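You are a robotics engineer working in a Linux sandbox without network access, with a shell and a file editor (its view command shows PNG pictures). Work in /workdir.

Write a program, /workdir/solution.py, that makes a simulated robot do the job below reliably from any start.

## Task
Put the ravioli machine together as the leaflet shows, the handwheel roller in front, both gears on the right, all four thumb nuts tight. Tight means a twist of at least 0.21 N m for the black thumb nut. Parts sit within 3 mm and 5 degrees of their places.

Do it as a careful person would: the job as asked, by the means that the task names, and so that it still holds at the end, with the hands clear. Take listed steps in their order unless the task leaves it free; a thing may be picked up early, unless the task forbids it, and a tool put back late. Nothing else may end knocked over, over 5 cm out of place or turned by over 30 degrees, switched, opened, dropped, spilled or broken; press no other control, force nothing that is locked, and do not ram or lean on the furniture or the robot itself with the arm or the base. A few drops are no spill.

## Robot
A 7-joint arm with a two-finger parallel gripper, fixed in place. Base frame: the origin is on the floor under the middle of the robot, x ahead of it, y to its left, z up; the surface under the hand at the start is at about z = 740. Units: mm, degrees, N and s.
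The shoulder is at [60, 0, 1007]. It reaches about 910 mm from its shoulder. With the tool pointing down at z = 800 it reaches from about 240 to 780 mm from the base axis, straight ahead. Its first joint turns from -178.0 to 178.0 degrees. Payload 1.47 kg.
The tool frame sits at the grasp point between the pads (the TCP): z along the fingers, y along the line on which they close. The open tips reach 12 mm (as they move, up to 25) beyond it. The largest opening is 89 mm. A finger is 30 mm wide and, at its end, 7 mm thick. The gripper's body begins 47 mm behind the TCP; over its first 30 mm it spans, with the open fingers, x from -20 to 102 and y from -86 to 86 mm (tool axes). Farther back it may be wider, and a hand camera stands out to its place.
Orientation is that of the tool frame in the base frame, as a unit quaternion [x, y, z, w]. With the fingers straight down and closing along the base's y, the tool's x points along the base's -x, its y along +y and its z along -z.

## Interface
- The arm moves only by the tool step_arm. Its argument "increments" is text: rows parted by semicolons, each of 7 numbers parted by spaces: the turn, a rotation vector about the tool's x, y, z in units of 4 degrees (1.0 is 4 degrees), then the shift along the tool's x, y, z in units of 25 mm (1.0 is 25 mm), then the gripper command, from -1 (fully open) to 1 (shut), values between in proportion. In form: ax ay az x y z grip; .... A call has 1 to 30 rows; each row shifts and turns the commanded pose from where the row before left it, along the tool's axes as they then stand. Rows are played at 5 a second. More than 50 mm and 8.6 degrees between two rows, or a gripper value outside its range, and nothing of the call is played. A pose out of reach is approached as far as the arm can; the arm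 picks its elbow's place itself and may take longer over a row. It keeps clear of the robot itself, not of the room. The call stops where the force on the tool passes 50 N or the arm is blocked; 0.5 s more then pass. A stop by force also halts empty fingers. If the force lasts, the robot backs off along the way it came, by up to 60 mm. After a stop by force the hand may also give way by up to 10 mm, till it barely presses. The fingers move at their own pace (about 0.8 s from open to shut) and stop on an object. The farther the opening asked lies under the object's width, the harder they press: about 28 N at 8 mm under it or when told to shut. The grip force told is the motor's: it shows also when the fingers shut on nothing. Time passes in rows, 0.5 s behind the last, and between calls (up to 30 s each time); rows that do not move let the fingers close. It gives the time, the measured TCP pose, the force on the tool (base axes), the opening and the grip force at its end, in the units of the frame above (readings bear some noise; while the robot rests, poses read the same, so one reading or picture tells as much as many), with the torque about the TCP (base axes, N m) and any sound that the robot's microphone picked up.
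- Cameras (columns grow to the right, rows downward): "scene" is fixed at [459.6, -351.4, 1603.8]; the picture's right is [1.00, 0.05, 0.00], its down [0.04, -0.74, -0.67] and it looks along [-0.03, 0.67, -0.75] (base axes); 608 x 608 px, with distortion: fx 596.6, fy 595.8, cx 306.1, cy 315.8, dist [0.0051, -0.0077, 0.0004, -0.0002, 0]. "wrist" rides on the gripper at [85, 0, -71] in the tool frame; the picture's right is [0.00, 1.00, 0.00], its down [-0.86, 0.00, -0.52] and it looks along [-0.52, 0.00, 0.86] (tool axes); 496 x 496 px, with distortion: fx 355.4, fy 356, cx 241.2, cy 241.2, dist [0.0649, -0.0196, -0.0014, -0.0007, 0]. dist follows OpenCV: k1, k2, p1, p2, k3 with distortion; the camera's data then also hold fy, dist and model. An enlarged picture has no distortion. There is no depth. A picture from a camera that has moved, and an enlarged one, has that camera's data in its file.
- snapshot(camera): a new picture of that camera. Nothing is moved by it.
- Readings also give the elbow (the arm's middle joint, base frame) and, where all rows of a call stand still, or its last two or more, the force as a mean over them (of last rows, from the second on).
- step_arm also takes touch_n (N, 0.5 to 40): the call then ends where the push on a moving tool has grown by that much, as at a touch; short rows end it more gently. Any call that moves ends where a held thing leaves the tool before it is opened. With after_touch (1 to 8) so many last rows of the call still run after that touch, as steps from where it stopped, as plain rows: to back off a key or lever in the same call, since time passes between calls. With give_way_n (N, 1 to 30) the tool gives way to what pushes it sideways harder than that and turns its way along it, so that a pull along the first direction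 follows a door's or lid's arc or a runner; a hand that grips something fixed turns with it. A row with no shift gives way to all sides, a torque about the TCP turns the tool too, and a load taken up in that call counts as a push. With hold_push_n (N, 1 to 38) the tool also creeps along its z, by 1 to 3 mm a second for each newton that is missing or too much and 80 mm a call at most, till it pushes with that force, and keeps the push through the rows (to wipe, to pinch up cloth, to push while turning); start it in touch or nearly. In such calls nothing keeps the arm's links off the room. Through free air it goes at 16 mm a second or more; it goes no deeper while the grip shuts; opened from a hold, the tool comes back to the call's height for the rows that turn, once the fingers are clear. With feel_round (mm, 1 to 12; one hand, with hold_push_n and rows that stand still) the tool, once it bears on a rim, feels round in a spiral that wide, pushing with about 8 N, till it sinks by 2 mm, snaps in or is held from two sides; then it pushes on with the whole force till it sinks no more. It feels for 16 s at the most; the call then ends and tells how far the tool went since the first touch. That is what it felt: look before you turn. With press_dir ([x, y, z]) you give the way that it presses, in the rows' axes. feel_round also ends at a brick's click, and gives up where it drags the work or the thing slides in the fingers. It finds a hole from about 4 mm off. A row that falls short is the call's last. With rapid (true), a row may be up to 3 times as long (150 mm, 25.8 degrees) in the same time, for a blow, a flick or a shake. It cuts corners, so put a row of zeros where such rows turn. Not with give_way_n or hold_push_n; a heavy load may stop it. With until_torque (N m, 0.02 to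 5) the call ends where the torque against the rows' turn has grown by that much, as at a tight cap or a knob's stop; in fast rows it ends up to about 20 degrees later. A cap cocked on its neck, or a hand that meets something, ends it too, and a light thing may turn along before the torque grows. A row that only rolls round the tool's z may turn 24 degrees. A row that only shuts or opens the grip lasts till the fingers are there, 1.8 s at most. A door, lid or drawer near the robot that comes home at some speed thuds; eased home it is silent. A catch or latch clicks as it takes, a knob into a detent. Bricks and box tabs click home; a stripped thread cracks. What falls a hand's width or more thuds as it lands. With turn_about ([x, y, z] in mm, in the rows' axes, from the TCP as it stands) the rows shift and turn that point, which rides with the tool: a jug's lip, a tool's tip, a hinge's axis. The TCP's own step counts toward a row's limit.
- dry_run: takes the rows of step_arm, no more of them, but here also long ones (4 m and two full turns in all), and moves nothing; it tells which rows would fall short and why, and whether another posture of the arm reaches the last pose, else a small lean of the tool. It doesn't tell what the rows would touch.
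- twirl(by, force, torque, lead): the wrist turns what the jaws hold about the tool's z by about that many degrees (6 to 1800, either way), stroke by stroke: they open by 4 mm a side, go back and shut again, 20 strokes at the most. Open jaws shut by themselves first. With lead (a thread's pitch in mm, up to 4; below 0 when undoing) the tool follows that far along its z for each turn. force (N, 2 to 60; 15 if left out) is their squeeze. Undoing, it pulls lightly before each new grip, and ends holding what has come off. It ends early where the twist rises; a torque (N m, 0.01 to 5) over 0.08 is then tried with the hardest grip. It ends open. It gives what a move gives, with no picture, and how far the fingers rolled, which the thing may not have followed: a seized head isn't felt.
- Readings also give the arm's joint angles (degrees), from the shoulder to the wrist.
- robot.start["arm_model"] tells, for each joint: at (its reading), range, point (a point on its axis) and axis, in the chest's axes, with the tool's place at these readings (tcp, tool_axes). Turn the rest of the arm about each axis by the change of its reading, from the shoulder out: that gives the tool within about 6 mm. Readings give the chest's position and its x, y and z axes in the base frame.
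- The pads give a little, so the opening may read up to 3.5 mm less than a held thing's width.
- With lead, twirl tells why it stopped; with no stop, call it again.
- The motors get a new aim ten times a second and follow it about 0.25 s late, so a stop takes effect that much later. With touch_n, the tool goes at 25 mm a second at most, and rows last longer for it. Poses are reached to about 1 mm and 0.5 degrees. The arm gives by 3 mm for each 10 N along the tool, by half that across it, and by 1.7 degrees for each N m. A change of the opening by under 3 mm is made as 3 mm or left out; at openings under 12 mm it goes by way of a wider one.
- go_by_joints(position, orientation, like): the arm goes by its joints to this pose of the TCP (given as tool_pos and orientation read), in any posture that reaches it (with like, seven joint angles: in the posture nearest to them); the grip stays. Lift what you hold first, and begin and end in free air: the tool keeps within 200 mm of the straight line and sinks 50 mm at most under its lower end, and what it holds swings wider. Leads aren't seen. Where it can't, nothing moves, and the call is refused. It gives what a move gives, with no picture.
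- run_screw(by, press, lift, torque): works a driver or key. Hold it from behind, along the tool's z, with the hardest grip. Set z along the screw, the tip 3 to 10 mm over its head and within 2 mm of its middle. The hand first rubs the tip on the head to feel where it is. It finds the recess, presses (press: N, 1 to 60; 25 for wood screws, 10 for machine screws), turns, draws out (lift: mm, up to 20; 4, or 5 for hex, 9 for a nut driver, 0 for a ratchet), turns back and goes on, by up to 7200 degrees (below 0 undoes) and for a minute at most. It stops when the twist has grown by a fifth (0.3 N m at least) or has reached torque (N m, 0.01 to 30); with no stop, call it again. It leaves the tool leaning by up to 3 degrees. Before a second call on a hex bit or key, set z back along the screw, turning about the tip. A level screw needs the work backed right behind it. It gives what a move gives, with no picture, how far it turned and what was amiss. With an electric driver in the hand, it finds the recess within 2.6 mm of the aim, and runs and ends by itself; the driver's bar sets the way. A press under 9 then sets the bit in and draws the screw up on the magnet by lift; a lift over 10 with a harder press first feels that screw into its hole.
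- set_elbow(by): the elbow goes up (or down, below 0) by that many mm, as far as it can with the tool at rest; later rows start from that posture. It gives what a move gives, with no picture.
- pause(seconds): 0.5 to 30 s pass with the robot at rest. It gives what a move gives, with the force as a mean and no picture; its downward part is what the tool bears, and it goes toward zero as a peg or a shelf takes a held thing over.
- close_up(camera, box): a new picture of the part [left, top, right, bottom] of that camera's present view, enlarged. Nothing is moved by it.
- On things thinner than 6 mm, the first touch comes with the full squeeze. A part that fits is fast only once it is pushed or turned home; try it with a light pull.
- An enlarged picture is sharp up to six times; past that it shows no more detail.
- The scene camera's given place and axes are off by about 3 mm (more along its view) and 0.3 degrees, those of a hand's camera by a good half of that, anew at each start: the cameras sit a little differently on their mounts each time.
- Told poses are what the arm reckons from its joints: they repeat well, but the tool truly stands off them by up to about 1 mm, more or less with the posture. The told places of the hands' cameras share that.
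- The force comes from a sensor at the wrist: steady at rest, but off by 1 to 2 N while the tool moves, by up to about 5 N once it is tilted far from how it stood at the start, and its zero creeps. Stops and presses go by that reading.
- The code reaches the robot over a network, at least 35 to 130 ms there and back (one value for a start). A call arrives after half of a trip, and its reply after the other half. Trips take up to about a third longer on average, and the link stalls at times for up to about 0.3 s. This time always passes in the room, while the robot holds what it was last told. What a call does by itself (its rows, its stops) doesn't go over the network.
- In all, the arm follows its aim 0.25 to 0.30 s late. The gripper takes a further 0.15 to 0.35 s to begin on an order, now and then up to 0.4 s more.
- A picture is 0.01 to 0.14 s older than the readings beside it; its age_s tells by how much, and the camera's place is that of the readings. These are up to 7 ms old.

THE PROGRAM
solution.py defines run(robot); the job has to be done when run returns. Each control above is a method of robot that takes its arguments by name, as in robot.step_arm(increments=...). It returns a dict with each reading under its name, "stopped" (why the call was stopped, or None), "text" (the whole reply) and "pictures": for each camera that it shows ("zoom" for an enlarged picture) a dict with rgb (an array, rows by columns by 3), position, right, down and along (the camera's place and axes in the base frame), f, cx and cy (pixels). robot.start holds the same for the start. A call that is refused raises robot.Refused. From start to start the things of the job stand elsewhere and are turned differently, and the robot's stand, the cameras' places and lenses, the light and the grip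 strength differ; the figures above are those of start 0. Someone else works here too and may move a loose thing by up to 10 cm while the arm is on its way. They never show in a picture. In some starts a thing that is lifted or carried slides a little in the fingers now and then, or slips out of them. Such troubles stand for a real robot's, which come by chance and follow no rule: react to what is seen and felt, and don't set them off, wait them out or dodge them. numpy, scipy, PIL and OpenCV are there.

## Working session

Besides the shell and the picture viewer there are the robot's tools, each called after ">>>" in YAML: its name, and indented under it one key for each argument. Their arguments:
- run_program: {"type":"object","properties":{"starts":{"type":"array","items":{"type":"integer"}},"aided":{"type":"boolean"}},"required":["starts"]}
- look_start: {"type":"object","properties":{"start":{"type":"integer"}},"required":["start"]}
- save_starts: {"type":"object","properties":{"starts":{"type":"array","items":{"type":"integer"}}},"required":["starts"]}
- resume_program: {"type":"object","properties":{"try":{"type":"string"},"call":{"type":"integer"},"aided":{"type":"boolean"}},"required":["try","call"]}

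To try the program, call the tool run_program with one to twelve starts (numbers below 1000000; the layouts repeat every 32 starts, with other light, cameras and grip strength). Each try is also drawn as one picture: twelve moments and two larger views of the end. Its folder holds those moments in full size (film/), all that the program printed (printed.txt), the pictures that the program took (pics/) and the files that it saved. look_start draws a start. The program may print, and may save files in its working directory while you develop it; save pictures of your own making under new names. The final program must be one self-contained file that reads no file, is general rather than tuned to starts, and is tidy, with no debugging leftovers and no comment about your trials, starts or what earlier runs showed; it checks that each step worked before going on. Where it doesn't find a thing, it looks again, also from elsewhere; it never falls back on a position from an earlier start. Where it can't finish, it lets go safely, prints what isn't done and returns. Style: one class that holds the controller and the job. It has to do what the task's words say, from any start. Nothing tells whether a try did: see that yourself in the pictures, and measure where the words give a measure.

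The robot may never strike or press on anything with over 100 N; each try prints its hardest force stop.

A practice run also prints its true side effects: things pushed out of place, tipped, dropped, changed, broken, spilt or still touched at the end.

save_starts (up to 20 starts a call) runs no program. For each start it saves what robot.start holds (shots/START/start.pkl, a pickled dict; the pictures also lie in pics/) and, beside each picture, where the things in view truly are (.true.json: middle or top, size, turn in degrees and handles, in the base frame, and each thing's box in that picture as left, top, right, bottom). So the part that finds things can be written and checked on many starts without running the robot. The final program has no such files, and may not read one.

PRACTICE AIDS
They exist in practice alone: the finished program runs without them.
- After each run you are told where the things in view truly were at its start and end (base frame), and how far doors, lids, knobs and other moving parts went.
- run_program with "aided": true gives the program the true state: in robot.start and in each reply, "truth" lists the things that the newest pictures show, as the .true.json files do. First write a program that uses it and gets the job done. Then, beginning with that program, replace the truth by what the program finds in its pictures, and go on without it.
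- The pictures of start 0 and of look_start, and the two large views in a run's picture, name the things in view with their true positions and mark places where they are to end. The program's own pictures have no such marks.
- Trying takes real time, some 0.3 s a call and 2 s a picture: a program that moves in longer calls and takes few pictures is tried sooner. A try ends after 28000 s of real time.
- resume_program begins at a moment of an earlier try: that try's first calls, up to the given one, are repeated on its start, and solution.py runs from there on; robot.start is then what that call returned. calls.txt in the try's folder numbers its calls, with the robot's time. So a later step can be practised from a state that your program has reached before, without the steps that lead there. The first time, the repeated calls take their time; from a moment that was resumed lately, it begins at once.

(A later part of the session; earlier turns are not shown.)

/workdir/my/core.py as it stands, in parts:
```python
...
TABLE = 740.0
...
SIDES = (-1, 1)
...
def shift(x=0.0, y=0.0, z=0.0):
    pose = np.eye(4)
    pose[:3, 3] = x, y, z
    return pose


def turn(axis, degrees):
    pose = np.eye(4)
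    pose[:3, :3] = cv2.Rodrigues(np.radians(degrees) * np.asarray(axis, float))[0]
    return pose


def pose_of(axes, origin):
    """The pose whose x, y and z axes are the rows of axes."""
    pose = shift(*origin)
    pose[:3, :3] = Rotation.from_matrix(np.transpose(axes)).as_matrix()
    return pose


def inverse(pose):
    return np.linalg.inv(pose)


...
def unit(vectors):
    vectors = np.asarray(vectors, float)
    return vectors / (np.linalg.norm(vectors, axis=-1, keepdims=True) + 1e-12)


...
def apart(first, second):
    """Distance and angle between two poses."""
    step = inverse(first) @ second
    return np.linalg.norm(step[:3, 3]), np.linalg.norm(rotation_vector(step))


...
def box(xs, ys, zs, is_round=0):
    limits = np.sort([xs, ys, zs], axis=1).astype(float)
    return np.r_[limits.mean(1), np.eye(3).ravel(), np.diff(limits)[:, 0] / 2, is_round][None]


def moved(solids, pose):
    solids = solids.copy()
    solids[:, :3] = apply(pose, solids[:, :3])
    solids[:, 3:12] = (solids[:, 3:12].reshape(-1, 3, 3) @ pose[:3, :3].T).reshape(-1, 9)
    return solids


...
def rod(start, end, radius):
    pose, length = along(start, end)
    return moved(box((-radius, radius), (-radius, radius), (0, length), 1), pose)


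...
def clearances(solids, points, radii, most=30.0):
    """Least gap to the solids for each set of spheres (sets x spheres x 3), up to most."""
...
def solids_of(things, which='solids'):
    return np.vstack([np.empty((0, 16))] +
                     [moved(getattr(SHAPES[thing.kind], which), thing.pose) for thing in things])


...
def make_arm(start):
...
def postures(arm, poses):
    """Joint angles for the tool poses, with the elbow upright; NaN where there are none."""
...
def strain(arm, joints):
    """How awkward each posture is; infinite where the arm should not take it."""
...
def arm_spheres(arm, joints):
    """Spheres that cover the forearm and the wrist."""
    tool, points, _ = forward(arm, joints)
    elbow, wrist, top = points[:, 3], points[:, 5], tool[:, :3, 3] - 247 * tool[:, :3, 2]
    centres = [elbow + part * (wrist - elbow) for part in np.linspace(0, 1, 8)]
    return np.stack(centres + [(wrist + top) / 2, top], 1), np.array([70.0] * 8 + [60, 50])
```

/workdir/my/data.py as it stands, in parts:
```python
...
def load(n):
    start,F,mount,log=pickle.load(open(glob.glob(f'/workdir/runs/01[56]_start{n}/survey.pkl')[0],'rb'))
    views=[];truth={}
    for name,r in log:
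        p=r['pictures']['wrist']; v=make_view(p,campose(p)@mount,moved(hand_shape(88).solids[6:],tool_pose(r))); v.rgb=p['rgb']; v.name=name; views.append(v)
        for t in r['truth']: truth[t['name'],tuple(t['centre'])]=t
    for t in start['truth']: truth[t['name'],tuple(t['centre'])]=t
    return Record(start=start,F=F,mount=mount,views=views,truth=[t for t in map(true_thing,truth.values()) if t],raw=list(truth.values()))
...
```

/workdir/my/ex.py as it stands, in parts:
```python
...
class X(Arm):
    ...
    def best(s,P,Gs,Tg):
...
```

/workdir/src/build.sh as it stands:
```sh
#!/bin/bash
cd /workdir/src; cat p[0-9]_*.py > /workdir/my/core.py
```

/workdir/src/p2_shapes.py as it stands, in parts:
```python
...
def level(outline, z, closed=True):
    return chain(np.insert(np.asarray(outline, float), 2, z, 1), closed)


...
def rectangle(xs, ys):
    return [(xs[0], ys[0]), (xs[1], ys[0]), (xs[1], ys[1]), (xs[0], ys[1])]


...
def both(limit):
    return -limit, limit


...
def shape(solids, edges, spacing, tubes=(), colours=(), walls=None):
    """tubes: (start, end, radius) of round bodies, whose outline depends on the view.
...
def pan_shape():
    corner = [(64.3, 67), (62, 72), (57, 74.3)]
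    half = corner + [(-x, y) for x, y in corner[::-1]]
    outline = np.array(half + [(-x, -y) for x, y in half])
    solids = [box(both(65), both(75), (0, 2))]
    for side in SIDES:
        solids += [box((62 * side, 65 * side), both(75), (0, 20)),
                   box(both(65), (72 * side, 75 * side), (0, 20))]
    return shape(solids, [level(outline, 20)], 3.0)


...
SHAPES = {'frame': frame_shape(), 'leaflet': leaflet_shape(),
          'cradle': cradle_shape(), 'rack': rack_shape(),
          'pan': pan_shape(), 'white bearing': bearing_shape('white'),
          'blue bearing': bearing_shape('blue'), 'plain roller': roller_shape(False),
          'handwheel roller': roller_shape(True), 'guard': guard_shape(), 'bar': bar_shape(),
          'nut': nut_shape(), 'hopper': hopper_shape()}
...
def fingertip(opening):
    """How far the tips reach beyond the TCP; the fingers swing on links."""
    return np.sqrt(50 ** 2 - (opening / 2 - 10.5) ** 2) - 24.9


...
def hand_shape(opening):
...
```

View /workdir/my/a.png

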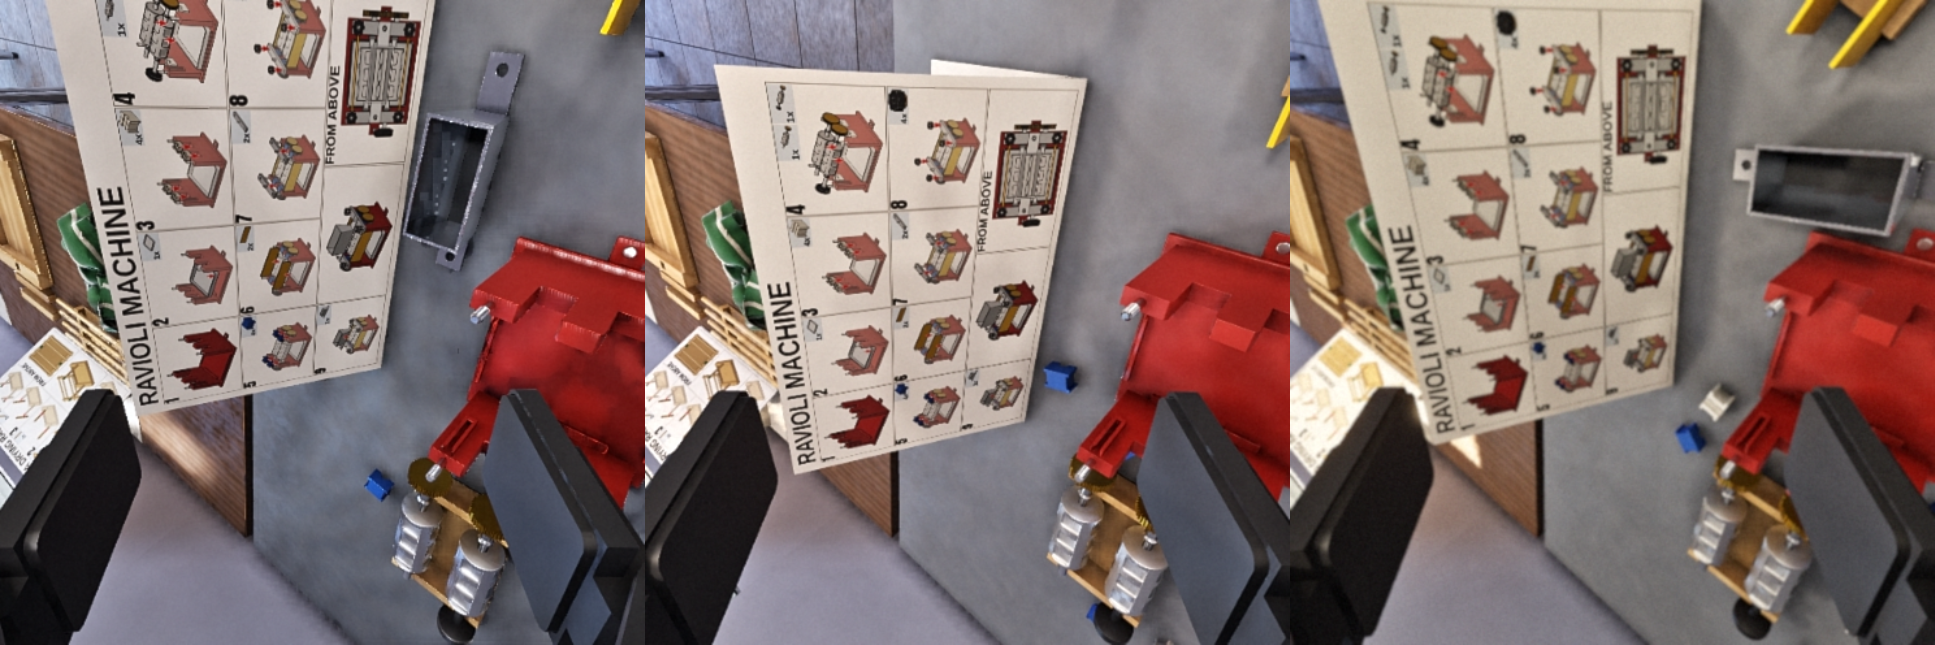

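```bash
cd /workdir; cut -c1-420 runs/013_start6/printed.txt | sed -n 18,60p; echo; cut -c1-230 runs/016_start7/printed.txt | head -16; python3 - <<'E'
import json,glob,cv2
for f in glob.glob('/workdir/runs/012_start6/v0[0-3]*.json'):
    p=json.load(open(f)); print(f,{k:v for k,v in p.items() if k in('f','cx','cy','age_s','fy')},cv2.imread(f[:-4]+'png').shape)
E
```

```text
  31.2 shut F [-0.4, 0.3, 0.8] Tq [-0.01, 0.08, -0.02] w 24.0 gf 27.8  ['mean force: [-0.17, 0.15, 0.52]']
  32.6 to F [0.0, 0.1, -1.0] Tq [-0.02, 0.01, -0.01] w 24.0 gf 28.5 err [-0.3   0.1  -0.28] [ 0.11 -0.03  0.2 ] ['mean force: [-0.14, 0.05, -0.82]']
  34.3 to F [0.1, 0.1, -1.2] Tq [-0.02, 0.02, -0.02] w 24.0 gf 27.7 err [-0.7   0.1   0.52] [ 0.11 -0.03  0.2 ] []
  35.8 go [ 15.   6.   0. 101.   0.  73.  15.] F [0.0, 0.0, -1.9] Tq [-0.01, 0.01, -0.01] w 24.0 gf 27.8 err [-0.1   1.3  -0.68] [-0.23  0.    0.  ] []
  37.4 to F [0.4, -0.1, -0.9] Tq [0.02, 0.06, -0.01] w 24.0 gf 27.7 err [-0.2  -0.1  -0.48] [-0.23 -0.11 -0.11] ['mean force: [0.41, 0.16, -1.09]']
STOP stopped in row 1: the force on the tool changed by as much as was asked; the commanded pose now lies on the row's line, as far along as the tool got
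  40.8 down F [0.0, -0.1, -0.3] Tq [0.01, -0.03, -0.01] w 24.0 gf 28.1 err [ 0.1  -0.2   3.02] [-0.23 -0.23 -0.11] ['mean force: [0.01, -0.05, 0.23]']
  42.0 grip F [0.3, -0.1, 0.1] Tq [0.01, 0.06, -0.01] w 34.3 gf 0.1  ['mean force: [0.07, -0.11, 0.21]']
  43.2 to F [0.3, 0.1, -0.4] Tq [0.0, 0.04, -0.01] w 34.3 gf 0.2 err [-0.2  -0.6  -0.18] [ 0.11  0.23 -0.11] []
  44.5 grip F [0.2, 0.0, 0.2] Tq [0.0, 0.03, -0.02] w 40.5 gf 0.1  ['mean force: [0.23, -0.02, 0.18]']
  46.2 go [ 11. -37.   0. 149.   0.  68.   6.] F [0.4, 0.3, 0.3] Tq [-0.04, 0.07, -0.01] w 40.5 gf 0.0 err [-0.5  -0.2   0.29] [-0.1  -0.23 -0.07] []
  48.0 to F [0.0, 0.5, 0.2] Tq [-0.08, -0.01, -0.01] w 40.5 gf 0.0 err [ 0.   -0.1   0.59] [-0.23 -0.01 -0.07] []
  49.6 down F [-0.1, 0.1, 0.2] Tq [-0.01, -0.01, -0.01] w 40.5 gf 0.1 err [0.1  0.1  0.09] [-0.23 -0.01 -0.07] []
  50.8 shut F [0.1, 0.1, 0.4] Tq [-0.01, 0.0, -0.01] w 28.8 gf 27.9  ['mean force: [0.06, 0.06, 0.29]']
  52.2 to F [-0.2, 0.1, -0.4] Tq [-0.02, -0.03, -0.02] w 28.8 gf 27.9 err [-0.2  -0.2   0.29] [-0.22 -0.12 -0.07] ['mean force: [-0.32, -0.04, -0.17]']
  53.9 to F [0.1, 0.1, -0.6] Tq [-0.02, 0.03, -0.02] w 28.8 gf 27.7 err [-0.7   0.1  -0.51] [-0.23 -0.01 -0.07] []
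  56.0 go [ -5.  -8.   0. 121.   0.  67.  -5.] F [0.0, 0.0, -0.3] Tq [0.0, 0.0, -0.02] w 28.8 gf 28.3 err [ 0.1   0.1  -0.11] [-0.23  0.   -0.11] []
  58.3 to F [0.2, -0.1, -0.2] Tq [0.01, 0.04, -0.01] w 28.8 gf 28.5 err [ 0.1  -0.2  -0.11] [-0.23  0.11 -0.11] ['mean force: [0.55, -0.08, -0.43]']
  59.6 down F [0.1, 0.1, -0.3] Tq [-0.03, 0.01, -0.01] w 28.8 gf 28.0 err [ 0.2  -0.1   0.49] [-0.23  0.11 -0.11] []
 123.4 twirl F [-0.1, 0.2, 0.3] Tq [-0.04, -0.01, -0.02] w 43.6 gf 0.1 err [-0.6  -0.1  -9.41] [   0.33    0.33 -160.77] ['mean force: [-0.1, 0.26, 0.22]', 'fingers rolled: 1060.0', 'strokes: 7']
[-6.6, -3.2, 1.7, 130.9, 0.5, 52.1, 155.5]
 187.2 twirl F [0.1, -0.2, 0.0] Tq [0.03, 0.02, -0.02] w 43.6 gf 0.0 err [ -0.4    0.3  -12.01] [  -0.16   -0.16 -160.89] ['mean force: [-0.02, -0.05, -0.07]', 'fingers rolled: 900.0', 'strokes: 6']
[-6.7, -2.7, 2.0, 130.8, -0.1, 52.1, 156.3]
 223.6 twirl F [0.1, 0.3, 0.0] Tq [-0.04, 0.02, -0.02] w 43.1 gf 0.0 err [ -0.3   -0.6  -13.01] [  -0.26   -0.26 -100.8 ] ['mean force: [0.27, 0.32, 0.0]', 'fingers rolled: 309.0', 'strokes: 4', 'stopped: the twist at the wrist rose to the torque asked for']
[-5.0, -2.7, 0.3, 131.0, -0.3, 51.7, 96.3]
 235.9 twirl F [0.3, 0.0, -0.1] Tq [0.0, 0.05, -0.02] w 41.1 gf 0.0 err [ -0.3   -0.4  -13.11] [  -0.26   -0.26 -103.97] ['mean force: [0.16, 0.01, -0.16]', 'fingers rolled: 1.0', 'strokes: 2', 'stopped: the twist at the wrist rose to the torque asked for']
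[-5.1, -2.7, 0.4, 131.0, -0.4, 51.7, 99.6]
 236.8 grip F [0.0, -0.2, 0.0] Tq [0.03, 0.01, -0.03] w 41.1 gf 0.2  ['mean force: [0.15, -0.12, -0.16]']
 238.0 to F [0.4, -0.2, -0.3] Tq [0.03, 0.06, -0.02] w 41.1 gf 0.1 err [-0.3  0.1 -0.1] [0. 0. 0.] []
 238.9 grip F [0.1, 0.0, -0.2] Tq [0.0, 0.02, -0.03] w 41.1 gf 0.0  ['mean force: [0.08, -0.08, -0.18]']
 240.6 go [  4. -24.   0. 140.   0.  64.  55.] F [0.3, -0.4, -0.3] Tq [0.07, 0.06, -0.01] w 41.1 gf 0.0 err [-0.2   0.3  -0.41] [-0.26 -0.    0.16] []
STOP stopped in row 6: the force on the tool passed its limit at 80 N (the readings are from after the stop); the commanded pose is now the measured one
 243.3 to F [-0.3, 0.2, 0.6] Tq [-0.06, -0.05, -0.02] w 41.1 gf 0.0 err [ 0.5   0.2  12.29] [-0.52  0.25 -0.2 ] ['mean force: [-0.24, 0.11, 0.47]', 'stops so far: 1, the hardest at 80 N']
STOP stopped in row 1: the force on the tool changed by as much as was asked; the commanded pose now lies on the row's line, as far along as the tool got
 245.4 down F [0.2, -0.2, 3.5] Tq [-0.24, -0.23, 0.01] w 41.1 gf 0.0 err [ 1.    0.9  37.19] [-0.41 -0.06 -0.09] ['mean force: [0.16, 0.0, 2.57]', 'stops so far: 1, the hardest at 80 N']
 246.8 shut F [0.8, 0.2, 3.5] Tq [-0.27, -0.19, 0.02] w 0.0 gf 16.3  ['mean force: [0.66, 0.11, 3.39]', 'stops so far: 1, the hardest at 80 N']
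 248.2 to F [-3.2, -0.6, 23.0] Tq [-1.51, -1.63, -0.32] w 0.0 gf 16.4 err [ 5.3  -0.8  11.39] [-1.95 -3.51 -0.5 ] ['mean force: [-3.35, -1.09, 22.72]', 'stops so far: 1, the hardest at 80 N']
 249.8 to F [0.2, -0.1, 0.2] Tq [0.0, 0.04, -0.02] w 0.0 gf 16.8 err [-0.2  -0.9  -1.81] [ 0.25  0.52 -0.04] ['stops so far: 1, the hardest at 80 N']
 251.8 go [ 17.  -5.   0. 117.   0.  68.  -5.] F [0.1, -0.2, 0.0] Tq [0.02, 0.02, -0.02] w 0.0 gf 17.0 err [0.2  0.4  0.59] [-0.2  -0.16 -0.01] ['stops so far: 1, the hardest at 80 N']
 253.2 to F [0.3, -0.1, -0.2] Tq [0.01, 0.04, -0.02] w 0.0 gf 16.3 err [-0.3  -0.1  -0.41] [-0.09 -0.13 -0.01] ['mean force: [0.82, 0.17, -0.41]', 'stops so far: 1, the hardest at 80 N']
STOP stopped in row 1: the force on the tool changed by as much as was asked; the commanded pose now lies on the row's line, as far along as the tool got
 255.7 down F [-0.4, 0.0, 0.0] Tq [0.01, -0.04, -0.01] w 0.0 gf 16.6 err [ 0.4  -0.1   1.29] [-0.09 -0.13 -0.01] ['mean force: [-0.34, 0.07, 0.19]', 'stops so far: 1, the hardest at 80 N']
 257.2 grip F [-0.1, 0.0, -0.1] Tq [0.0, -0.01, -0.02] w 40.0 gf 0.0  ['mean force: [-0.15, -0.03, 0.15]', 'stops so far: 1, the hardest at 80 N']

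/workdir/runs/012_start6/v00_nutz.json {'f': 1472.3, 'cx': 240.4, 'cy': 178.6, 'age_s': 0.018} (496, 496, 3)
```

```bash
cd /workdir; ls runs/016_start7; cut -c1-200 runs/016_start7/log.txt | head -14; cut -c1-200 runs/016_start12/log.txt | head -14; python3 - <<'E'
import pickle
s=pickle.load(open('/workdir/shots/0/start.pkl','rb'))
print(s.keys()); print({k:v for k,v in s['pictures']['wrist'].items() if k!='rgb'}); print(s['arm_model'])
E
```

```text
calls.txt
film
film.png
log.txt
pics
printed.txt
solution.py
survey.pkl
wall 5119.002153396606
first tilt 0 cost 0.8 [ 29.4  19.7   0.   72.9  31.2  88.2 -91.9] [-1.3  0.1  1.7 -0.1 -0.6 -0.1  0.5] dt 1.9 settle 0.00 0.00 err 0.40 0.26 None
frame 1.0542749 [494.3 424.7 740. ] [ -0.  -0. -45.] namespace(edges=np.float64(0.6691386907097474), colour=np.float64(0.9271421979992124), seen=1.0714285714285714) 0.35697293281555176
cal tilt 24 cost 0.9 [ 45.7  31.    0.   68.7   5.2  75.3 -45.4] [ 2.4  0.1 -3.5 -0.3  1.9  0.4 -0.8] dt 2.3 settle 0.00 0.00 err 0.55 0.17 None
cal tilt 24 cost 1.3 [ 34.9   3.7   0.  115.8  18.5  36.5  13. ] [ 1.5 -0.1 -1.5  0.1  0.6 -0.1 -0.4] dt 2.1 settle 0.00 0.00 err 0.47 0.24 None
cal tilt 24 cost 3.2 [  45.8   24.2    0.    76.8    5.1   84.  -134.9] [-2.8 -0.2  3.8  0.4 -1.6 -0.2  1. ] dt 3.9 settle 0.00 0.00 err 0.52 0.10 None
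cal tilt 36 cost 5.2 [ 39.4  -1.    0.  119.2  -4.5  45.1 107. ] [ 4.7 -0.1 -4.7  0.  -0.1 -0.2  0.1] dt 5.6 settle 0.00 0.00 err 0.42 0.19 None
cal [493.5 424.3 740. ] [ -0.    0.  -44.8] [-0.9  1.2 -3.6] [ 1.7  0.2 -1.6] namespace(edges=np.float64(0.5289114882178753), colour=np.float64(0.8724876090488951), seen=4.421768707482993)
survey tilt 0 cost 0.7 [ 84.7  25.8   0.   77.8 -16.6  48.9  32.6] [-1.5  0.2  2.  -0.5 -1.1  0.6  0.8] dt 3.7 settle 0.00 0.00 err 0.99 0.38 None
survey tilt 0 cost 0.3 [ 65.2   3.    0.  109.6  -4.4  36.5   8. ] [-0.9  0.1  1.  -0.2 -0.1  0.  -0. ] dt 2.4 settle 0.00 0.00 err 0.72 0.11 None
survey tilt 0 cost 0.3 [ 48.3 -24.4   0.  136.1 -14.7  39.4  27.2] [-1.6 -0.3  1.4  0.3  1.3 -0.4 -0.9] dt 1.6 settle 0.00 0.00 err 0.88 0.34 None
survey tilt 0 cost 0.3 [ 23.3   4.3   0.  108.    5.9  36.9 -10.4] [ 1.6  0.  -1.6 -0.1  0.1  0.3  0.2] dt 1.7 settle 0.00 0.00 err 0.76 0.30 None
survey tilt 0 cost 0.3 [10.3 26.2  0.  78.  -7.4 45.3 14.1] [ 0.3  0.1 -0.3 -0.2  0.3  0.4 -0.2] dt 1.6 settle 0.00 0.00 err 1.17 0.39 None
leaflet tilt 48 cost 0.8 [26.9  6.8  0.  99.4 20.5 37.  56.1] [-1.4  0.1  1.4 -0.2 -0.3  0.2  0.2] dt 2.6 settle 0.00 0.00 err 0.74 0.15 None
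wall 5077.168113231659
first tilt 0 cost 1.0 [ 32.5  -1.1   0.  101.8 -30.   66.8  71.5] [-10.   -0.1   9.9   0.1   0.2  -0.2  -0.2] dt 2.7 settle 0.00 0.00 err 0.39 0.12 None
frame 1.1089661 [600.9 177.9 740. ] [ -0.   -0.  -44.9] namespace(edges=np.float64(0.7472168101703294), colour=np.float64(0.9642753906380946), seen=1.0697278911564625) 0.616018533706665
cal tilt 24 cost 0.7 [ 39.4   9.8   0.  108.1 -44.5  58.5  55.6] [-0.8  0.   0.8 -0.2 -0.1  0.1  0.1] dt 1.5 settle 0.00 0.00 err 0.82 0.16 None
cal tilt 24 cost 1.4 [ 16.1  17.    0.   87.8  -7.   77.3 107.8] [ 1.3 -0.3 -1.6  0.5  0.4 -0.4  0.1] dt 2.0 settle 0.00 0.00 err 0.56 0.40 None
cal tilt 24 cost 3.1 [  3.4  34.9   0.   65.6  27.1  85.5 -54.4] [-2.1  0.1  3.3 -0.  -1.7 -0.4  0.8] dt 4.2 settle 0.00 0.00 err 0.41 0.24 None
cal tilt 24 cost 3.4 [   7.4   -3.6    0.   120.    30.9   56.9 -133.9] [-2.6 -0.1  2.6  0.2  0.4 -0.1 -0.4] dt 2.6 settle 0.00 0.00 err 0.60 0.20 None
cal [601.  176.9 740. ] [ -0.   -0.  -44.8] [ 0.4 -1.1  2.2] [-0.2  0.8 -0. ] namespace(edges=np.float64(0.5680057181551915), colour=np.float64(0.9250539255811528), seen=4.16156462585034)
survey tilt 0 cost 0.8 [ 50.2  -2.1   0.  110.   32.6  64.3 -82.2] [-5.2 -0.1  5.   0.1  0.3 -0.  -0.4] dt 3.1 settle 0.00 0.00 err 0.83 0.22 None
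survey tilt 0 cost 0.5 [ 35.  -20.9   0.  132.7  19.4  41.1 -36.5] [-0.4  0.1  0.2 -0.2  0.3  0.3 -0.5] dt 2.6 settle 0.00 0.00 err 0.30 0.25 None
survey tilt 0 cost 0.4 [  6.  -28.3   0.  138.6  18.2  42.1 -34.5] [ 0.7 -0.  -0.6  0.1 -0.4 -0.1  0.4] dt 1.7 settle 0.00 0.00 err 0.64 0.13 None
survey tilt 0 cost 0.3 [ 2.  13.6  0.  96.1 -1.7 39.1  3.1] [-2.   0.1  2.4 -0.1 -1.   0.2  0.8] dt 1.9 settle 0.00 0.00 err 0.71 0.08 None
survey tilt 12 cost 1.3 [ -3.6  34.6   0.   72.5 -22.2  34.5  23.7] [ 0.2  0.1 -0.2 -0.4  0.6  0.5 -0.2] dt 1.4 settle 0.00 0.00 err 0.97 0.31 None
leaflet tilt 48 cost 0.8 [-1.7 18.6  0.  80.9 34.8 56.4 26.4] [-1.1  0.   1.2 -0.1 -0.3  0.1 -0. ] dt 3.0 settle 0.00 0.00 err 0.57 0.31 None
dict_keys(['stopped', 'text', 'time_s', 'tool_pos', 'orientation', 'wrist_force', 'torque', 'opening', 'gripper_force', 'joint angles', 'elbow', 'chest position', 'chest axes', 'pictures', 'arm_model'])
{'position': array([ 308.8,  191.5, 1149. ]), 'right': array([ 2.4e-03,  1.0e+00, -3.0e-04]), 'down': array([ 0.8564, -0.0019,  0.5161]), 'along': array([ 0.5161, -0.0015, -0.8565]), 'f': 355.4, 'cx': 241.2, 'cy': 241.2, 'fy': 356.0, 'dist': array([ 0.0649, -0.0196, -0.0014, -0.0007,  0.    ]), 'model': 'radial', 'age_s': 0.118}
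{'at': [66.71, -21.33, -30.13, 116.83, -10.52, 82.03, -140.16], 'range': [[-175.0, 175.0], [-116.0, 118.0], [-175.0, 175.0], [-3.0, 181.0], [-175.0, 175.0], [-95.0, 178.0], [-175.0, 175.0]], 'point': [[60.0, 0.0, 0.0], [60.0, 0.0, 0.0], [17.9, -97.9, 272.9], [58.8, -69.5, 289.4], [336.6, 143.5, 317.0], [336.6, 143.5, 317.0], [394.8, 192.3, 220.0]], 'axis': [[0.0, 0.0, 1.0], [-0.9185, 0.3953, 0.0], [-0.1438, -0.3342, 0.9315], [-0.6096, 0.7714, 0.1826], [0.7606, 0.6341, -0.1396], [-0.6401, 0.7683, 0.0019], [-0.002, 0.0009, -1.0]], 'slides': [False, False, False, False, False, False, False], 'tcp': [394.5, 192.4, 70.2], 'tool_axes': [[-1.0, 0.0007, 0.002], [0.0007, 1.0, 0.0009], [-0.002, 0.0009, -1.0]]}
```

```bash
cd /workdir/src; cat > p5_kit.py <<'E'


# ---------------------------------------------------------------------------
# The kit: how each thing lies, how it can be held, and where it goes

def spins(axis, count):
    return [turn(axis, 360 * index / count) for index in range(count)]


def pinch(edge, closing, entry, width, bites, offsets=(0,), steepest=60, cost=0.0):
    """Grips on a body of this width, entered from the middle of one of its edges.  The fingers'
    foremost corner goes as deep as the bite; the first bite is the best."""
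    base = pose_of([np.cross(closing, entry), closing, entry], edge)
    pitches = range(-steepest, steepest + 1, 15)
    grips = []
    for bite, offset, pitch, flip in itertools.product(bites, offsets, pitches, spins(Z, 2)):
        sin = np.sin(np.radians(pitch))
        tips = base @ shift(offset + 15.5 * sin, 0, bite - 16 * abs(sin)) @ turn(Y, pitch) @ flip
        grips.append(Record(
            tool=tips @ shift(z=-fingertip(width)), width=width,
            cost=cost + (pitch / 40) ** 2 + abs(bite - bites[0]) / 6 + abs(offset) / 20))
    return grips


def bearing_grips():
    grips = pinch(11 * Z + 16.5 * Y, X, -Y, 25, (19, 14), cost=1)
    grips += pinch(11 * Z + 12.5 * X, Y, -X, 33, (19,), cost=2)
    for edge, entry in ((22 * Z, -Z), (0 * Z, Z)):
        grips += pinch(edge, X, entry, 25, (14, 17, 11, 8)) + pinch(edge, Y, entry, 33, (17, 14))
    return grips


def roller_grips():
    return pinch(0 * Z, Y, -Z, 52, (14, 9, 5), (0, -20, 20), 30)


def guard_grips():
    return (pinch(50 * Z, Y, -Z, 4, (12, 17, 9), (0, -25, 25, -50, 50))
            + pinch(25 * Z + 2 * Y, Z, -Y, 50, (3.2,), steepest=30, cost=4))


def bar_grips():
    return (pinch(12 * Z, X, -Z, 24, (8.5,), (0, -20, 20, -40, 40), 45)
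            + pinch(28 * Z, Y, -Z, 8, (14,), steepest=45, cost=5))


def nut_grips():
    """The pads bear on two lobes each."""
    closing, other = turn(Z, 22.5)[:3, :2].T
    return (pinch(19 * Z, closing, -Z, 27, (15, 11)) + pinch(0 * Z, closing, Z, 27, (15,))
            + pinch(12 * Z + 13.4 * other, closing, -other, 27, (20,), cost=1))


def pan_grips():
    return (pinch((0, 73.5, 20), Y, -Z, 3, (13, 16), (0, -20, 20, -40, 40), 45)
            + pinch((63.5, 0, 20), X, -Z, 3, (13, 16), (0, -20, 20, -40, 40), 45))


def hopper_grips():
    slant = unit((0, -11.5, -64.4))
    return (pinch(65 * Z, Y, -Z, 56, (20,), (0, -20, 20))
            + pinch((0, 26.5, 65), np.cross(X, slant), slant, 3, (18,), (0, -20, 20), cost=1)
            + pinch((51.5, 0, 65), X, -Z, 3, (15,), cost=2))


def kit(count, headings, cell, height=0, grips=(), twins=spins(Z, 2), rests=(np.eye(4),),
        drop=0, landing=(0, 0, 0), rocks=(0,)):
    """count, headings, cell, height: how many there are, and how to search for them.
    twins: turns that leave the part as it is.  rests: how it can lie on the table.
    drop: how far it may slide into its seat after the fingers let go.
    landing: where it is let go, from its seat.  rocks: leans that the pads put up with."""
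    return Record(count=count, headings=headings, cell=cell, usual=shift(z=height), grips=grips,
                  twins=np.array(twins), rests=rests, drop=drop, landing=shift(*landing),
                  rocks=rocks)


def bearing_kit(drop):
    return kit(4, range(0, 180, 10), 1.5, grips=bearing_grips(), drop=drop,
               rests=[np.eye(4), shift(z=22) @ turn(X, 180), shift(-11, 0, 12.5) @ turn(Y, 90),
                      shift(0, 11, 16.5) @ turn(X, 90)])


def roller_kit():
    return kit(1, range(0, 360, 3), 2.5, 36, roller_grips(), spins(X, 48), [shift(z=26)], 3)


KIT = {
    'leaflet': kit(1, range(-30, 31, 2), 4.0),
    'handwheel roller': roller_kit(),
    'plain roller': roller_kit(),
    'cradle': kit(1, range(0, 180, 3), 2.5),
    'guard': kit(2, range(0, 180, 2), 2.0, 6, guard_grips(), drop=15, rocks=(0, -7, 7, -14, 14),
                 rests=[np.eye(4), shift(0, 25, 2) @ turn(X, 90)]),
    'rack': kit(1, range(0, 180, 4), 2.5),
    'pan': kit(1, range(0, 180, 3), 2.5, grips=pan_grips(), landing=(0, -22, 4)),
    'hopper': kit(1, range(0, 180, 3), 2.0, grips=hopper_grips()),
    'bar': kit(2, range(0, 180, 3), 2.0, grips=bar_grips()),
    'blue bearing': bearing_kit(16),
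    'white bearing': bearing_kit(0),
    'nut': kit(4, range(0, 45, 11), 1.5, grips=nut_grips(), twins=spins(Z, 8), landing=(0, 0, 9),
               rests=[np.eye(4), shift(z=19) @ turn(X, 180),
                      shift(0, 12, 13.4) @ turn(X, 90) @ turn(Z, 22.5)])}


def corners(y, z):
    return [shift(85 * side, y * end, z) for side in SIDES for end in (1, -1)]


# The leaflet's steps, in the frame's axes: x to the right, y to the back.
STEPS = [('pan', [shift(z=8)]),
         ('white bearing', corners(26.5, 76)),
         ('plain roller', [shift(0, 26.5, 98)]),
         ('handwheel roller', [shift(0, -26.5, 98)]),
         ('blue bearing', corners(26.5, 98)),
         ('guard', [shift(0, 60, 68), shift(0, -60, 68)]),
         ('bar', [shift(-85, 0, 120), shift(85, 0, 120)]),
         ('nut', corners(60, 132)),
         ('hopper', [shift(z=132)])]
E
cat > p6_plan.py <<'E'


# ---------------------------------------------------------------------------
# Planning

STANDOFF = 90.0
REGRIP = 7.0
FLOOR = box(both(2000), both(2000), (0, TABLE))


def raised(pose, height):
    return shift(z=height) @ pose


def gaps_at(solids, hull, poses, most=30.0):
    """The gap between a hull and the solids at each of the poses."""
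    poses = np.asarray(poses)
    centres, radii = hull
    points = centres @ poses[:, :3, :3].transpose(0, 2, 1) + poses[:, None, :3, 3]
    low, high = points.min((0, 1)), points.max((0, 1))
    extent = (solids[:, 12:15, None] * np.abs(solids[:, 3:12].reshape(-1, 3, 3))).sum(1)
    near = np.abs(solids[:, :3] - (low + high) / 2) < (high - low) / 2 + extent + most + radii.max()
    return clearances(solids[near.all(1)], points, radii, most)


def free_height(solids, hull, pose, margin):
    """How far over the pose the hull is clear of the solids for good."""
    heights = np.arange(0, 200, 4.0)
    tight = gaps_at(solids, hull, [raised(pose, height) for height in heights], margin) < margin
    return heights[tight].max(initial=0) + 4


def make_place(arm, kind, pose, is_seat=False, rocks=(0,)):
    """All ways to hold a part at this pose, with what each asks of the arm.  Rows are the
    part's twins and leans, columns its grips; check_hold adds the cost of a tight squeeze."""
    grips = KIT[kind].grips
    pads = shift(z=18)
    leans = np.array([pads @ turn(X, angle) @ inverse(pads) for angle in rocks])
    tools = pose @ KIT[kind].twins[:, None, None] @ np.array([grip.tool for grip in grips])
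    tools = (tools @ leans[:, None]).reshape(-1, len(grips), 4, 4)
    cost = np.full(tools.shape[:2], np.inf)
    maybe = tools[..., 2, 2] < (0.05 if is_seat else -0.4)
    for lift, back, share in ((0, 0, 0.5), (0, STANDOFF, 0.25), (70, 0, 0.25)):
        more = strain(arm, postures(arm, raised(tools[maybe], lift) @ shift(z=-back)))
        cost[maybe] = np.nan_to_num(cost[maybe], posinf=0) + share * more
        maybe = np.isfinite(cost)
    cost += np.tile(np.abs(rocks) / 2, len(KIT[kind].twins))[:, None]
    return Record(kind=kind, pose=pose, is_seat=is_seat, tools=tools, cost=cost, holds={})


def opening_for(place, grip):
    return max(grip.width + 6, 13) if place.is_seat else max(grip.width + 10, 20)


def hand_gap(solids, opening, tools):
    """The hand's least gap on its way; the table, whose height is well known, may come closer."""
    hull = hand_shape(opening).hull
    return min(gaps_at(solids, hull, tools, 12).min(), gaps_at(FLOOR, hull, tools, 12).min() * 2)


def check_hold(arm, solids, place, grip, tool):
    """The cost of the squeeze that the hand gets into here, and how far over the place it has
    to let go."""
    opening = opening_for(place, grip)
    drops = np.arange(0, KIT[place.kind].drop * place.is_seat + 0.1, 1.0)[::-1]
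    cost, height = np.inf, 0
    for drop in drops:
        gap = hand_gap(solids, opening, [raised(tool, drop)])
        if gap < 0.7:
            break
        cost, height = min((cost, height), (4 * np.exp(-gap / 2.5) + 0.25 * drop, drop))
    if np.isinf(cost):
        return cost, height
    backward = [tool @ shift(z=-back) for back in (0, 12, 30, 55, STANDOFF)]
    upward = [raised(tool, height + lift) for lift in (12, 28, 48, 70, 100)]
    part = moved(SHAPES[place.kind].solids, place.pose)
    gap = min(gaps_at(part, hand_shape(opening).hull, backward, 5).min(),
              hand_gap(solids, opening, raised(np.array(backward[1:]), height)),
              hand_gap(solids, grip.width, upward))
    if gap > 0.7:
        gap = min(gap, clearances(solids, *arm_spheres(arm, postures(arm, tool[None])))[0])
    return (cost + 2 * np.exp(-gap) if gap > 0.7 else np.inf), height


def best_route(source, stages, seat):
    """The cheapest way from the source to the seat, laid down twice at most: its cost, and
    the place and grip of each taking and laying."""
    effort = np.array([grip.cost for grip in KIT[seat.kind].grips])
    table = np.array([stage.cost.min(0) for stage in stages])
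    held, laid = [source.cost.min(0) + effort], []
    for _ in range(2 if stages else 0):
        laid.append(held[-1] + table)
        held.append((laid[-1].min(1)[:, None] + table).min(0) + effort + REGRIP)
    totals = np.array(held) + seat.cost.min(0)
    regrips, grip = np.unravel_index(totals.argmin(), totals.shape)
    route = [(seat, grip)]
    for costs in laid[:regrips][::-1]:
        stage = (costs.min(1) + table[:, grip]).argmin()
        route += [(stages[stage], grip), (stages[stage], costs[stage].argmin())]
        grip = route[-1][1]
    return totals.min(), [(source, grip)] + route[::-1]


def plan(arm, solids, source, stages, seat, limit=np.inf):
    """The cost of the best route whose holds are all clear, and its first taking and laying."""
    while True:
        cost, route = best_route(source, stages, seat)
        if cost >= limit:
            return np.inf, None, None
        holds = [(place, (place.cost[:, grip].argmin(), grip)) for place, grip in route]
        unchecked = [(place, key) for place, key in holds if key not in place.holds]
        if not unchecked:
            return (cost, *(place.holds[key] for place, key in holds[:2]))
        place, key = unchecked[-1 if unchecked[-1][0] is seat else 0]
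        grip, tool = KIT[place.kind].grips[key[1]], place.tools[key]
        more, drop = check_hold(arm, solids, place, grip, tool)
        place.cost[key] += more
        place.holds[key] = Record(grip=grip, tool=tool, drop=drop, is_seat=place.is_seat,
                                  opening=opening_for(place, grip))


def stages_for(arm, solids, kind, region):
    """Free places on the table, inside the outline region, to lay a part down and grip anew."""
    xs, ys = (np.arange(low, high, 25.0) for low, high in zip(region.min(0), region.max(0)))
    spots = np.array([(x, y, TABLE + 8) for x in xs for y in ys
                      if cv2.pointPolygonTest(region, (x, y), False) > 0])
    size = np.linalg.norm(SHAPES[kind].hull[0][:, :2], axis=1).max()
    merit = (clearances(solids, spots[:, None], 0.0, size + 70)
             - 0.15 * np.abs(np.linalg.norm(spots[:, :2] - arm.shoulder[:2], axis=1) - 520))
    poses = []
    for _ in range(3):
        x, y, _ = spots[merit.argmax()]
        merit[np.hypot(spots[:, 0] - x, spots[:, 1] - y) < 100] = -np.inf
        poses += [shift(x, y, TABLE) @ spin @ rest for spin in spins(Z, 10)
                  for rest in KIT[kind].rests]
    free = gaps_at(solids, SHAPES[kind].hull, poses) > 10
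    return [make_place(arm, kind, pose) for pose in itertools.compress(poses, free)]
E
sed -i 's/p\[0-9\]_/p[0-9]_/' build.sh
python3 - <<'E'
import re
p='/workdir/src/p2_shapes.py'; s=open(p).read()
s=s.replace("return shape(solids, [level(outline, 20)], 3.0)","return shape(solids, [level(outline, 20), level(rectangle(both(57.5), both(67.5)), 2.5)], 3.0)")
open(p,'w').write(s)
E
./build.sh; cd ../my; python3 - <<'E'
from data import *
d=load(6)
print(sorted({t['name'] for t in d.raw}))
print([t for t in d.raw if 'guard' in t['name']])
for k,v in KIT.items(): print(k,len(v.grips),len(SHAPES[k].hull[0]))
E
tail -30 /workdir/runs/013_start6/printed.txt | cut -c1-400 | tail -8
```

```text
['blue upper bearing', 'catch pan', 'clamp bar', 'filling hopper', 'handwheel roller', 'plain roller', 'white lower bearing', 'yellow finger guard']
[{'name': 'yellow finger guard', 'centre': [614.0, -253.0, 771.0], 'size': [152.0, 4.0, 50.0], 'yaw': -104.0, 'tilt': 0, 'foot_top_z': [746.0, 796.0]}, {'name': 'yellow finger guard', 'centre': [653.0, -263.0, 771.0], 'size': [152.0, 4.0, 50.0], 'yaw': -104.0, 'tilt': 0, 'foot_top_z': [746.0, 796.0]}]
leaflet 0 3096
handwheel roller 90 554
plain roller 90 454
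cradle 0 2106
guard 280 540
rack 0 294
pan 280 2176
hopper 126 1656
bar 84 234
blue bearing 270 596
white bearing 270 596
nut 72 188
 467.6 shut F [0.0, 0.2, -0.6] Tq [-0.04, 0.0, -0.03] w 0.0 gf 22.6  ['mean force: [0.14, 0.16, 0.1]', 'stops so far: 2, the hardest at 80 N']
 470.2 to F [-13.3, 0.9, 41.7] Tq [0.04, 1.36, 0.0] w 0.0 gf 22.3 err [ 2.7   0.   29.36] [-0.14  0.33  0.09] ['mean force: [-13.96, 0.82, 41.64]', 'stops so far: 2, the hardest at 80 N']
 472.2 to F [0.2, 0.2, -0.7] Tq [-0.04, 0.02, -0.03] w 0.0 gf 22.3 err [-1.3   1.5  -0.74] [-0.26 -0.23  0.09] ['stops so far: 2, the hardest at 80 N']
 473.7 go [  6.   3.   0. 105.  -0.  72. -84.] F [0.0, -0.3, -0.3] Tq [0.03, 0.0, -0.02] w 0.0 gf 22.6 err [0.   0.   0.56] [ 0.08 -0.24 -0.16] ['stops so far: 2, the hardest at 80 N']
 475.1 to F [0.4, 0.1, -0.5] Tq [-0.02, 0.05, -0.03] w 0.0 gf 22.8 err [-0.1  -0.1   0.26] [ 0.16  0.   -0.16] ['mean force: [0.24, 0.26, -0.69]', 'stops so far: 2, the hardest at 80 N']
 476.9 down F [0.2, 0.2, -0.6] Tq [-0.03, 0.03, -0.02] w 0.0 gf 22.5 err [ 0.1  -0.3  -0.14] [ 0.16  0.   -0.16] ['stops so far: 2, the hardest at 80 N']
 478.5 grip F [0.3, 0.1, -0.6] Tq [-0.03, 0.04, -0.02] w 70.4 gf 0.0  ['mean force: [0.26, 0.14, -0.57]', 'stops so far: 2, the hardest at 80 N']
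 479.7 to F [0.2, 0.3, -0.5] Tq [-0.06, 0.0, -0.03] w 70.4 gf 0.0 err [-0.1  -0.1  -0.44] [ 0.16  0.   -0.16] ['stops so far: 2, the hardest at 80 N']
```

```bash
cd /workdir/src; ls -la; wc -l *.py; cd ../my; cat > t10.py <<'E'
"""offline planner test on the detected layouts"""
from data import *
def layout(n):
    T=pickle.load(open(f'/workdir/my/things{n}.pkl','rb')); F=T[0].pose
    T=[Record(kind=t.kind,pose=t.pose,placed=False) for t in T]
    G=[t for t in T if t.kind=='guard']; rack=[t for t in T if t.kind=='rack'][0]
    if apart(G[0].pose,G[1].pose)[0]<20:
        a=inverse(rack.pose)@G[0].pose; G[1].pose=rack.pose@shift(0,-2*a[1,3],0)@a
    if not [t for t in T if t.kind=='plain roller']:
        h=[t for t in T if t.kind=='handwheel roller'][0]; T.append(Record(kind='plain roller',pose=h.pose@shift(0,80,0),placed=False))
    return T,F
def describe(h):
    z=h.tool[:3,2]; return 'w%d c%.1f tilt%d drop%d'%(h.grip.width,h.grip.cost,np.degrees(np.arccos(-z[2])),h.drop)
def main(n):
    T,F=layout(n); arm=make_arm(pickle.load(open(f'/workdir/shots/{n}/start.pkl','rb')))
    region=cv2.convexHull(np.array([t.pose[:2,3] for t in T],np.float32))[:,0]
    base=rod((60,0,0),(60,0,1100),110)
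    for kind,seats in STEPS:
        for seat in seats:
            t0=time.time(); s=''
            for leg in range(4):
                loose=[t for t in T if t.kind==kind and not t.placed]
                if not loose: s+=' NONE'; break
                best=(np.inf,)
                for staged in (0,1):
                    for part in loose:
                        solids=np.vstack([base,solids_of([t for t in T if t is not part])])
                        goal=make_place(arm,kind,F@seat@KIT[kind].landing,True)
                        src=make_place(arm,kind,part.pose,rocks=KIT[kind].rocks)
                        r=plan(arm,solids,src,stages_for(arm,solids,kind,region) if staged else [],goal,best[0])
                        if r[0]<best[0]: best=(*r,part)
                    if best[0]<25: break
                if len(best)==1: s+=' FAIL'; loose[0].pose=F@seat; loose[0].placed=True; break
                c,take,lay,part=best
                s+=' [%.1f d%d %s -> %s]'%(c,np.linalg.norm(part.pose[:2,3]-(60,0)),describe(take),describe(lay))
                if lay.is_seat: part.pose=F@seat; part.placed=True; break
                part.pose=lay.tool@inverse(lay.grip.tool); s+=' STAGE'
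            print(n,kind[:6],'%.1fs'%(time.time()-t0),s,flush=True)
if __name__=='__main__':
    for n in map(int,sys.argv[1:]): main(n)
E
OMP_NUM_THREADS=1 timeout 550 python3 t10.py 6
```

```text
total 72
drwxr-xr-x 2 agent agent  4096 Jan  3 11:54 .
drwxr-xr-x 8 agent agent  4096 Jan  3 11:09 ..
-rwxr-xr-x 1 agent agent    67 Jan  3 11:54 build.sh
-rw-r--r-- 1 agent agent  6206 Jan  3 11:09 p1_geometry.py
-rw-r--r-- 1 agent agent 10346 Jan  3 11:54 p2_shapes.py
-rw-r--r-- 1 agent agent 15863 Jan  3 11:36 p3_vision.py
-rw-r--r-- 1 agent agent  4276 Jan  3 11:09 p4_arm.py
-rw-r--r-- 1 agent agent  5090 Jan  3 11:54 p5_kit.py
-rw-r--r-- 1 agent agent  6641 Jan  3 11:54 p6_plan.py
  167 p1_geometry.py
  221 p2_shapes.py
  321 p3_vision.py
   86 p4_arm.py
  118 p5_kit.py
  137 p6_plan.py
 1050 total
6 pan 0.3s  [1.1 d647 w3 c0.0 tilt0 drop0 -> w3 c0.0 tilt0 drop0]
6 white  0.6s  [0.6 d613 w25 c0.0 tilt0 drop0 -> w25 c0.0 tilt0 drop0]
6 white  0.5s  [0.6 d352 w25 c0.1 tilt15 drop0 -> w25 c0.1 tilt15 drop0]
6 white  0.3s  [0.7 d481 w25 c0.0 tilt0 drop0 -> w25 c0.0 tilt0 drop0]
6 white  0.3s  [1.1 d362 w25 c0.0 tilt0 drop0 -> w25 c0.0 tilt0 drop0]
6 plain  0.8s  [0.9 d645 w52 c0.1 tilt16 drop0 -> w52 c0.1 tilt21 drop0]
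6 handwh 1.5s  [3.3 d574 w52 c2.1 tilt36 drop0 -> w52 c2.1 tilt52 drop0]
6 blue b 2.0s  [1.5 d490 w25 c0.6 tilt15 drop0 -> w25 c0.6 tilt15 drop0]
6 blue b 3.6s  [4.6 d438 w25 c1.1 tilt15 drop0 -> w25 c1.1 tilt15 drop2]
6 blue b 0.9s  [5.7 d737 w25 c1.1 tilt14 drop0 -> w25 c1.1 tilt14 drop14]
6 blue b 0.6s  [6.3 d361 w25 c1.0 tilt0 drop0 -> w25 c1.0 tilt0 drop16]
6 guard 11.4s  [5.2 d609 w4 c0.6 tilt14 drop0 -> w4 c0.6 tilt15 drop12]
6 guard 5.5s  [5.2 d649 w4 c0.5 tilt0 drop0 -> w4 c0.5 tilt0 drop12]
6 bar 0.4s  [1.2 d363 w24 c0.1 tilt14 drop0 -> w24 c0.1 tilt15 drop0]
6 bar 0.2s  [1.4 d468 w24 c0.1 tilt15 drop0 -> w24 c0.1 tilt15 drop0]
6 nut 1.2s  [0.7 d368 w27 c0.0 tilt0 drop0 -> w27 c0.0 tilt0 drop0]
6 nut 0.8s  [0.6 d285 w27 c0.1 tilt15 drop0 -> w27 c0.1 tilt15 drop0]
6 nut 0.8s  [0.9 d348 w27 c0.1 tilt15 drop0 -> w27 c0.1 tilt15 drop0]
6 nut 0.4s  [0.9 d449 w27 c0.1 tilt15 drop0 -> w27 c0.1 tilt14 drop0]
6 hopper 0.6s  [2.1 d606 w3 c2.0 tilt0 drop0 -> w3 c2.0 tilt0 drop0]
```

```bash
cd /workdir/src; python3 - <<'E'
p='p5_kit.py'; s=open(p).read()
s=s.replace("""            cost=cost + (pitch / 40) ** 2 + abs(bite - bites[0]) / 6 + abs(offset) / 20))""","""            cost=cost + abs(pitch) / 18 + abs(bite - bites[0]) / 6 + abs(offset) / 20))""")
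open(p,'w').write(s)
p='p6_plan.py'; s=open(p).read()
a=s.index("def hand_gap("); b=s.index("def best_route(")
s=s[:a]+'''def hand_gaps(solids, opening, tools):
    """The hand's gap at each pose; the table, whose height is well known, may come closer."""
    centres, radii = hull = hand_shape(opening).hull
    tools = np.asarray(tools)
    lowest = (tools[:, 2, :3] @ centres.T - radii).min(1) + tools[:, 2, 3]
    return np.minimum(gaps_at(solids, hull, tools, 10), 2 * (lowest - TABLE))


def check_hold(arm, solids, place, grip, tool):
    """The cost of the squeeze that the hand gets into here, and how far over the place it has
    to let go."""
    opening = opening_for(place, grip)
    drops = np.arange(KIT[place.kind].drop * place.is_seat, -1, -1.5).clip(0)
    if hand_gaps(solids, opening, [raised(tool, drops[0])])[0] < LEAST_GAP:
        return np.inf, 0
    gaps = np.minimum.accumulate(hand_gaps(solids, opening, [raised(tool, drop) for drop in drops]))
    costs = np.where(gaps < LEAST_GAP, np.inf, 4 * np.exp(-gaps / 2.5) + 0.2 * drops)
    drop = drops[costs.argmin()]
    backward = np.array([tool @ shift(z=-back) for back in (0, 12, 30, 55, STANDOFF)])
    upward = [raised(tool, drop + lift) for lift in (12, 28, 48, 70, 100)]
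    part = moved(SHAPES[place.kind].solids, place.pose)
    gap = min(gaps_at(part, hand_shape(opening).hull, backward, 5).min(),
              hand_gaps(solids, opening, raised(backward[1:], drop)).min(),
              hand_gaps(solids, grip.width, upward).min())
    if gap > LEAST_GAP:
        gap = min(gap, clearances(solids, *arm_spheres(arm, postures(arm, tool[None])))[0])
    return (costs.min() + 2 * np.exp(-gap) if gap > LEAST_GAP else np.inf), drop


'''+s[b:]
s=s.replace("REGRIP = 7.0\n","REGRIP = 7.0\nLEAST_GAP = 0.7\n")
open(p,'w').write(s)
E
./build.sh; cd ../my; (OMP_NUM_THREADS=1 timeout 570 python3 t10.py 0 1 2 3 4 5 7 8 > o1.txt 2>&1 &  OMP_NUM_THREADS=1 timeout 570 python3 t10.py 9 10 11 12 13 14 15 > o2.txt 2>&1; wait); cat o1.txt o2.txt | grep -E "FAIL|STAGE|NONE|Error|\[([7-9]|[1-9][0-9])\.[0-9] " | cut -c1-200; cat o1.txt o2.txt | awk '{t[$2]+=($3+0>0?$3:$4); n[$2]++} END{for(k in t) print k,t[k]/n[k],n[k]}'
```

```text
0 blue b 0.3s  [9.9 d805 w25 c4.3 tilt59 drop0 -> w25 c4.3 tilt59 drop16]
1 white  0.0s  NONE
2 white  6.8s  FAIL
2 blue b 1.0s  [8.0 d784 w25 c2.7 tilt29 drop0 -> w25 c2.7 tilt30 drop16]
2 blue b 8.1s  FAIL
2 guard 4.2s  [9.4 d734 w4 c1.3 tilt16 drop0 -> w4 c1.3 tilt14 drop12]
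3 white  0.0s  NONE
4 bar 0.7s  [7.5 d529 w8 c5.8 tilt14 drop0 -> w8 c5.8 tilt14 drop0]
5 blue b 9.1s  [13.4 d611 w33 c0.0 tilt0 drop0 -> w33 c0.0 tilt0 drop0] STAGE [5.5 d501 w25 c1.0 tilt0 drop0 -> w25 c1.0 tilt0 drop16]
8 blue b 0.7s  [7.4 d678 w25 c1.0 tilt0 drop0 -> w25 c1.0 tilt0 drop16]
8 bar 0.7s  [9.0 d451 w8 c5.8 tilt15 drop0 -> w8 c5.8 tilt14 drop0]
10 white  6.9s  FAIL
10 blue b 14.6s  [13.8 d530 w33 c0.8 tilt15 drop0 -> w33 c0.8 tilt14 drop0] STAGE [5.1 d518 w25 c1.0 tilt0 drop0 -> w25 c1.0 tilt0 drop16]
10 blue b 7.3s  [15.0 d786 w33 c1.7 tilt29 drop0 -> w33 c1.7 tilt29 drop0] STAGE [5.0 d585 w25 c1.0 tilt0 drop0 -> w25 c1.0 tilt0 drop16]
10 guard 2.9s  [9.6 d732 w4 c0.5 tilt7 drop0 -> w4 c0.5 tilt0 drop12]
10 guard 8.0s  [25.3 d772 w4 c5.0 tilt32 drop0 -> w4 c5.0 tilt29 drop0] STAGE [4.3 d521 w4 c0.5 tilt0 drop0 -> w4 c0.5 tilt0 drop12]
11 blue b 0.8s  [11.6 d436 w25 c4.3 tilt60 drop0 -> w25 c4.3 tilt59 drop16]
12 white  8.3s  [10.0 d648 w33 c0.0 tilt0 drop0 -> w33 c0.0 tilt0 drop0] STAGE [0.7 d681 w25 c0.0 tilt0 drop0 -> w25 c0.0 tilt0 drop0]
12 blue b 0.9s  [7.1 d439 w25 c1.8 tilt14 drop0 -> w25 c1.8 tilt14 drop14]
12 guard 2.2s  [7.8 d800 w4 c3.0 tilt45 drop0 -> w4 c3.0 tilt45 drop12]
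14 white  8.8s  [9.7 d570 w33 c0.0 tilt0 drop0 -> w33 c0.0 tilt0 drop0] STAGE [0.9 d529 w25 c0.0 tilt0 drop0 -> w25 c0.0 tilt0 drop0]
15 blue b 0.0s  NONE
pan 0.213333 15
guard 4.65667 30
hopper 0.193333 15
nut 0.758333 60
plain 1.00667 15
white 0.921667 60
bar 0.37 30
blue 1.89 60
handwh 0.866667 15
```

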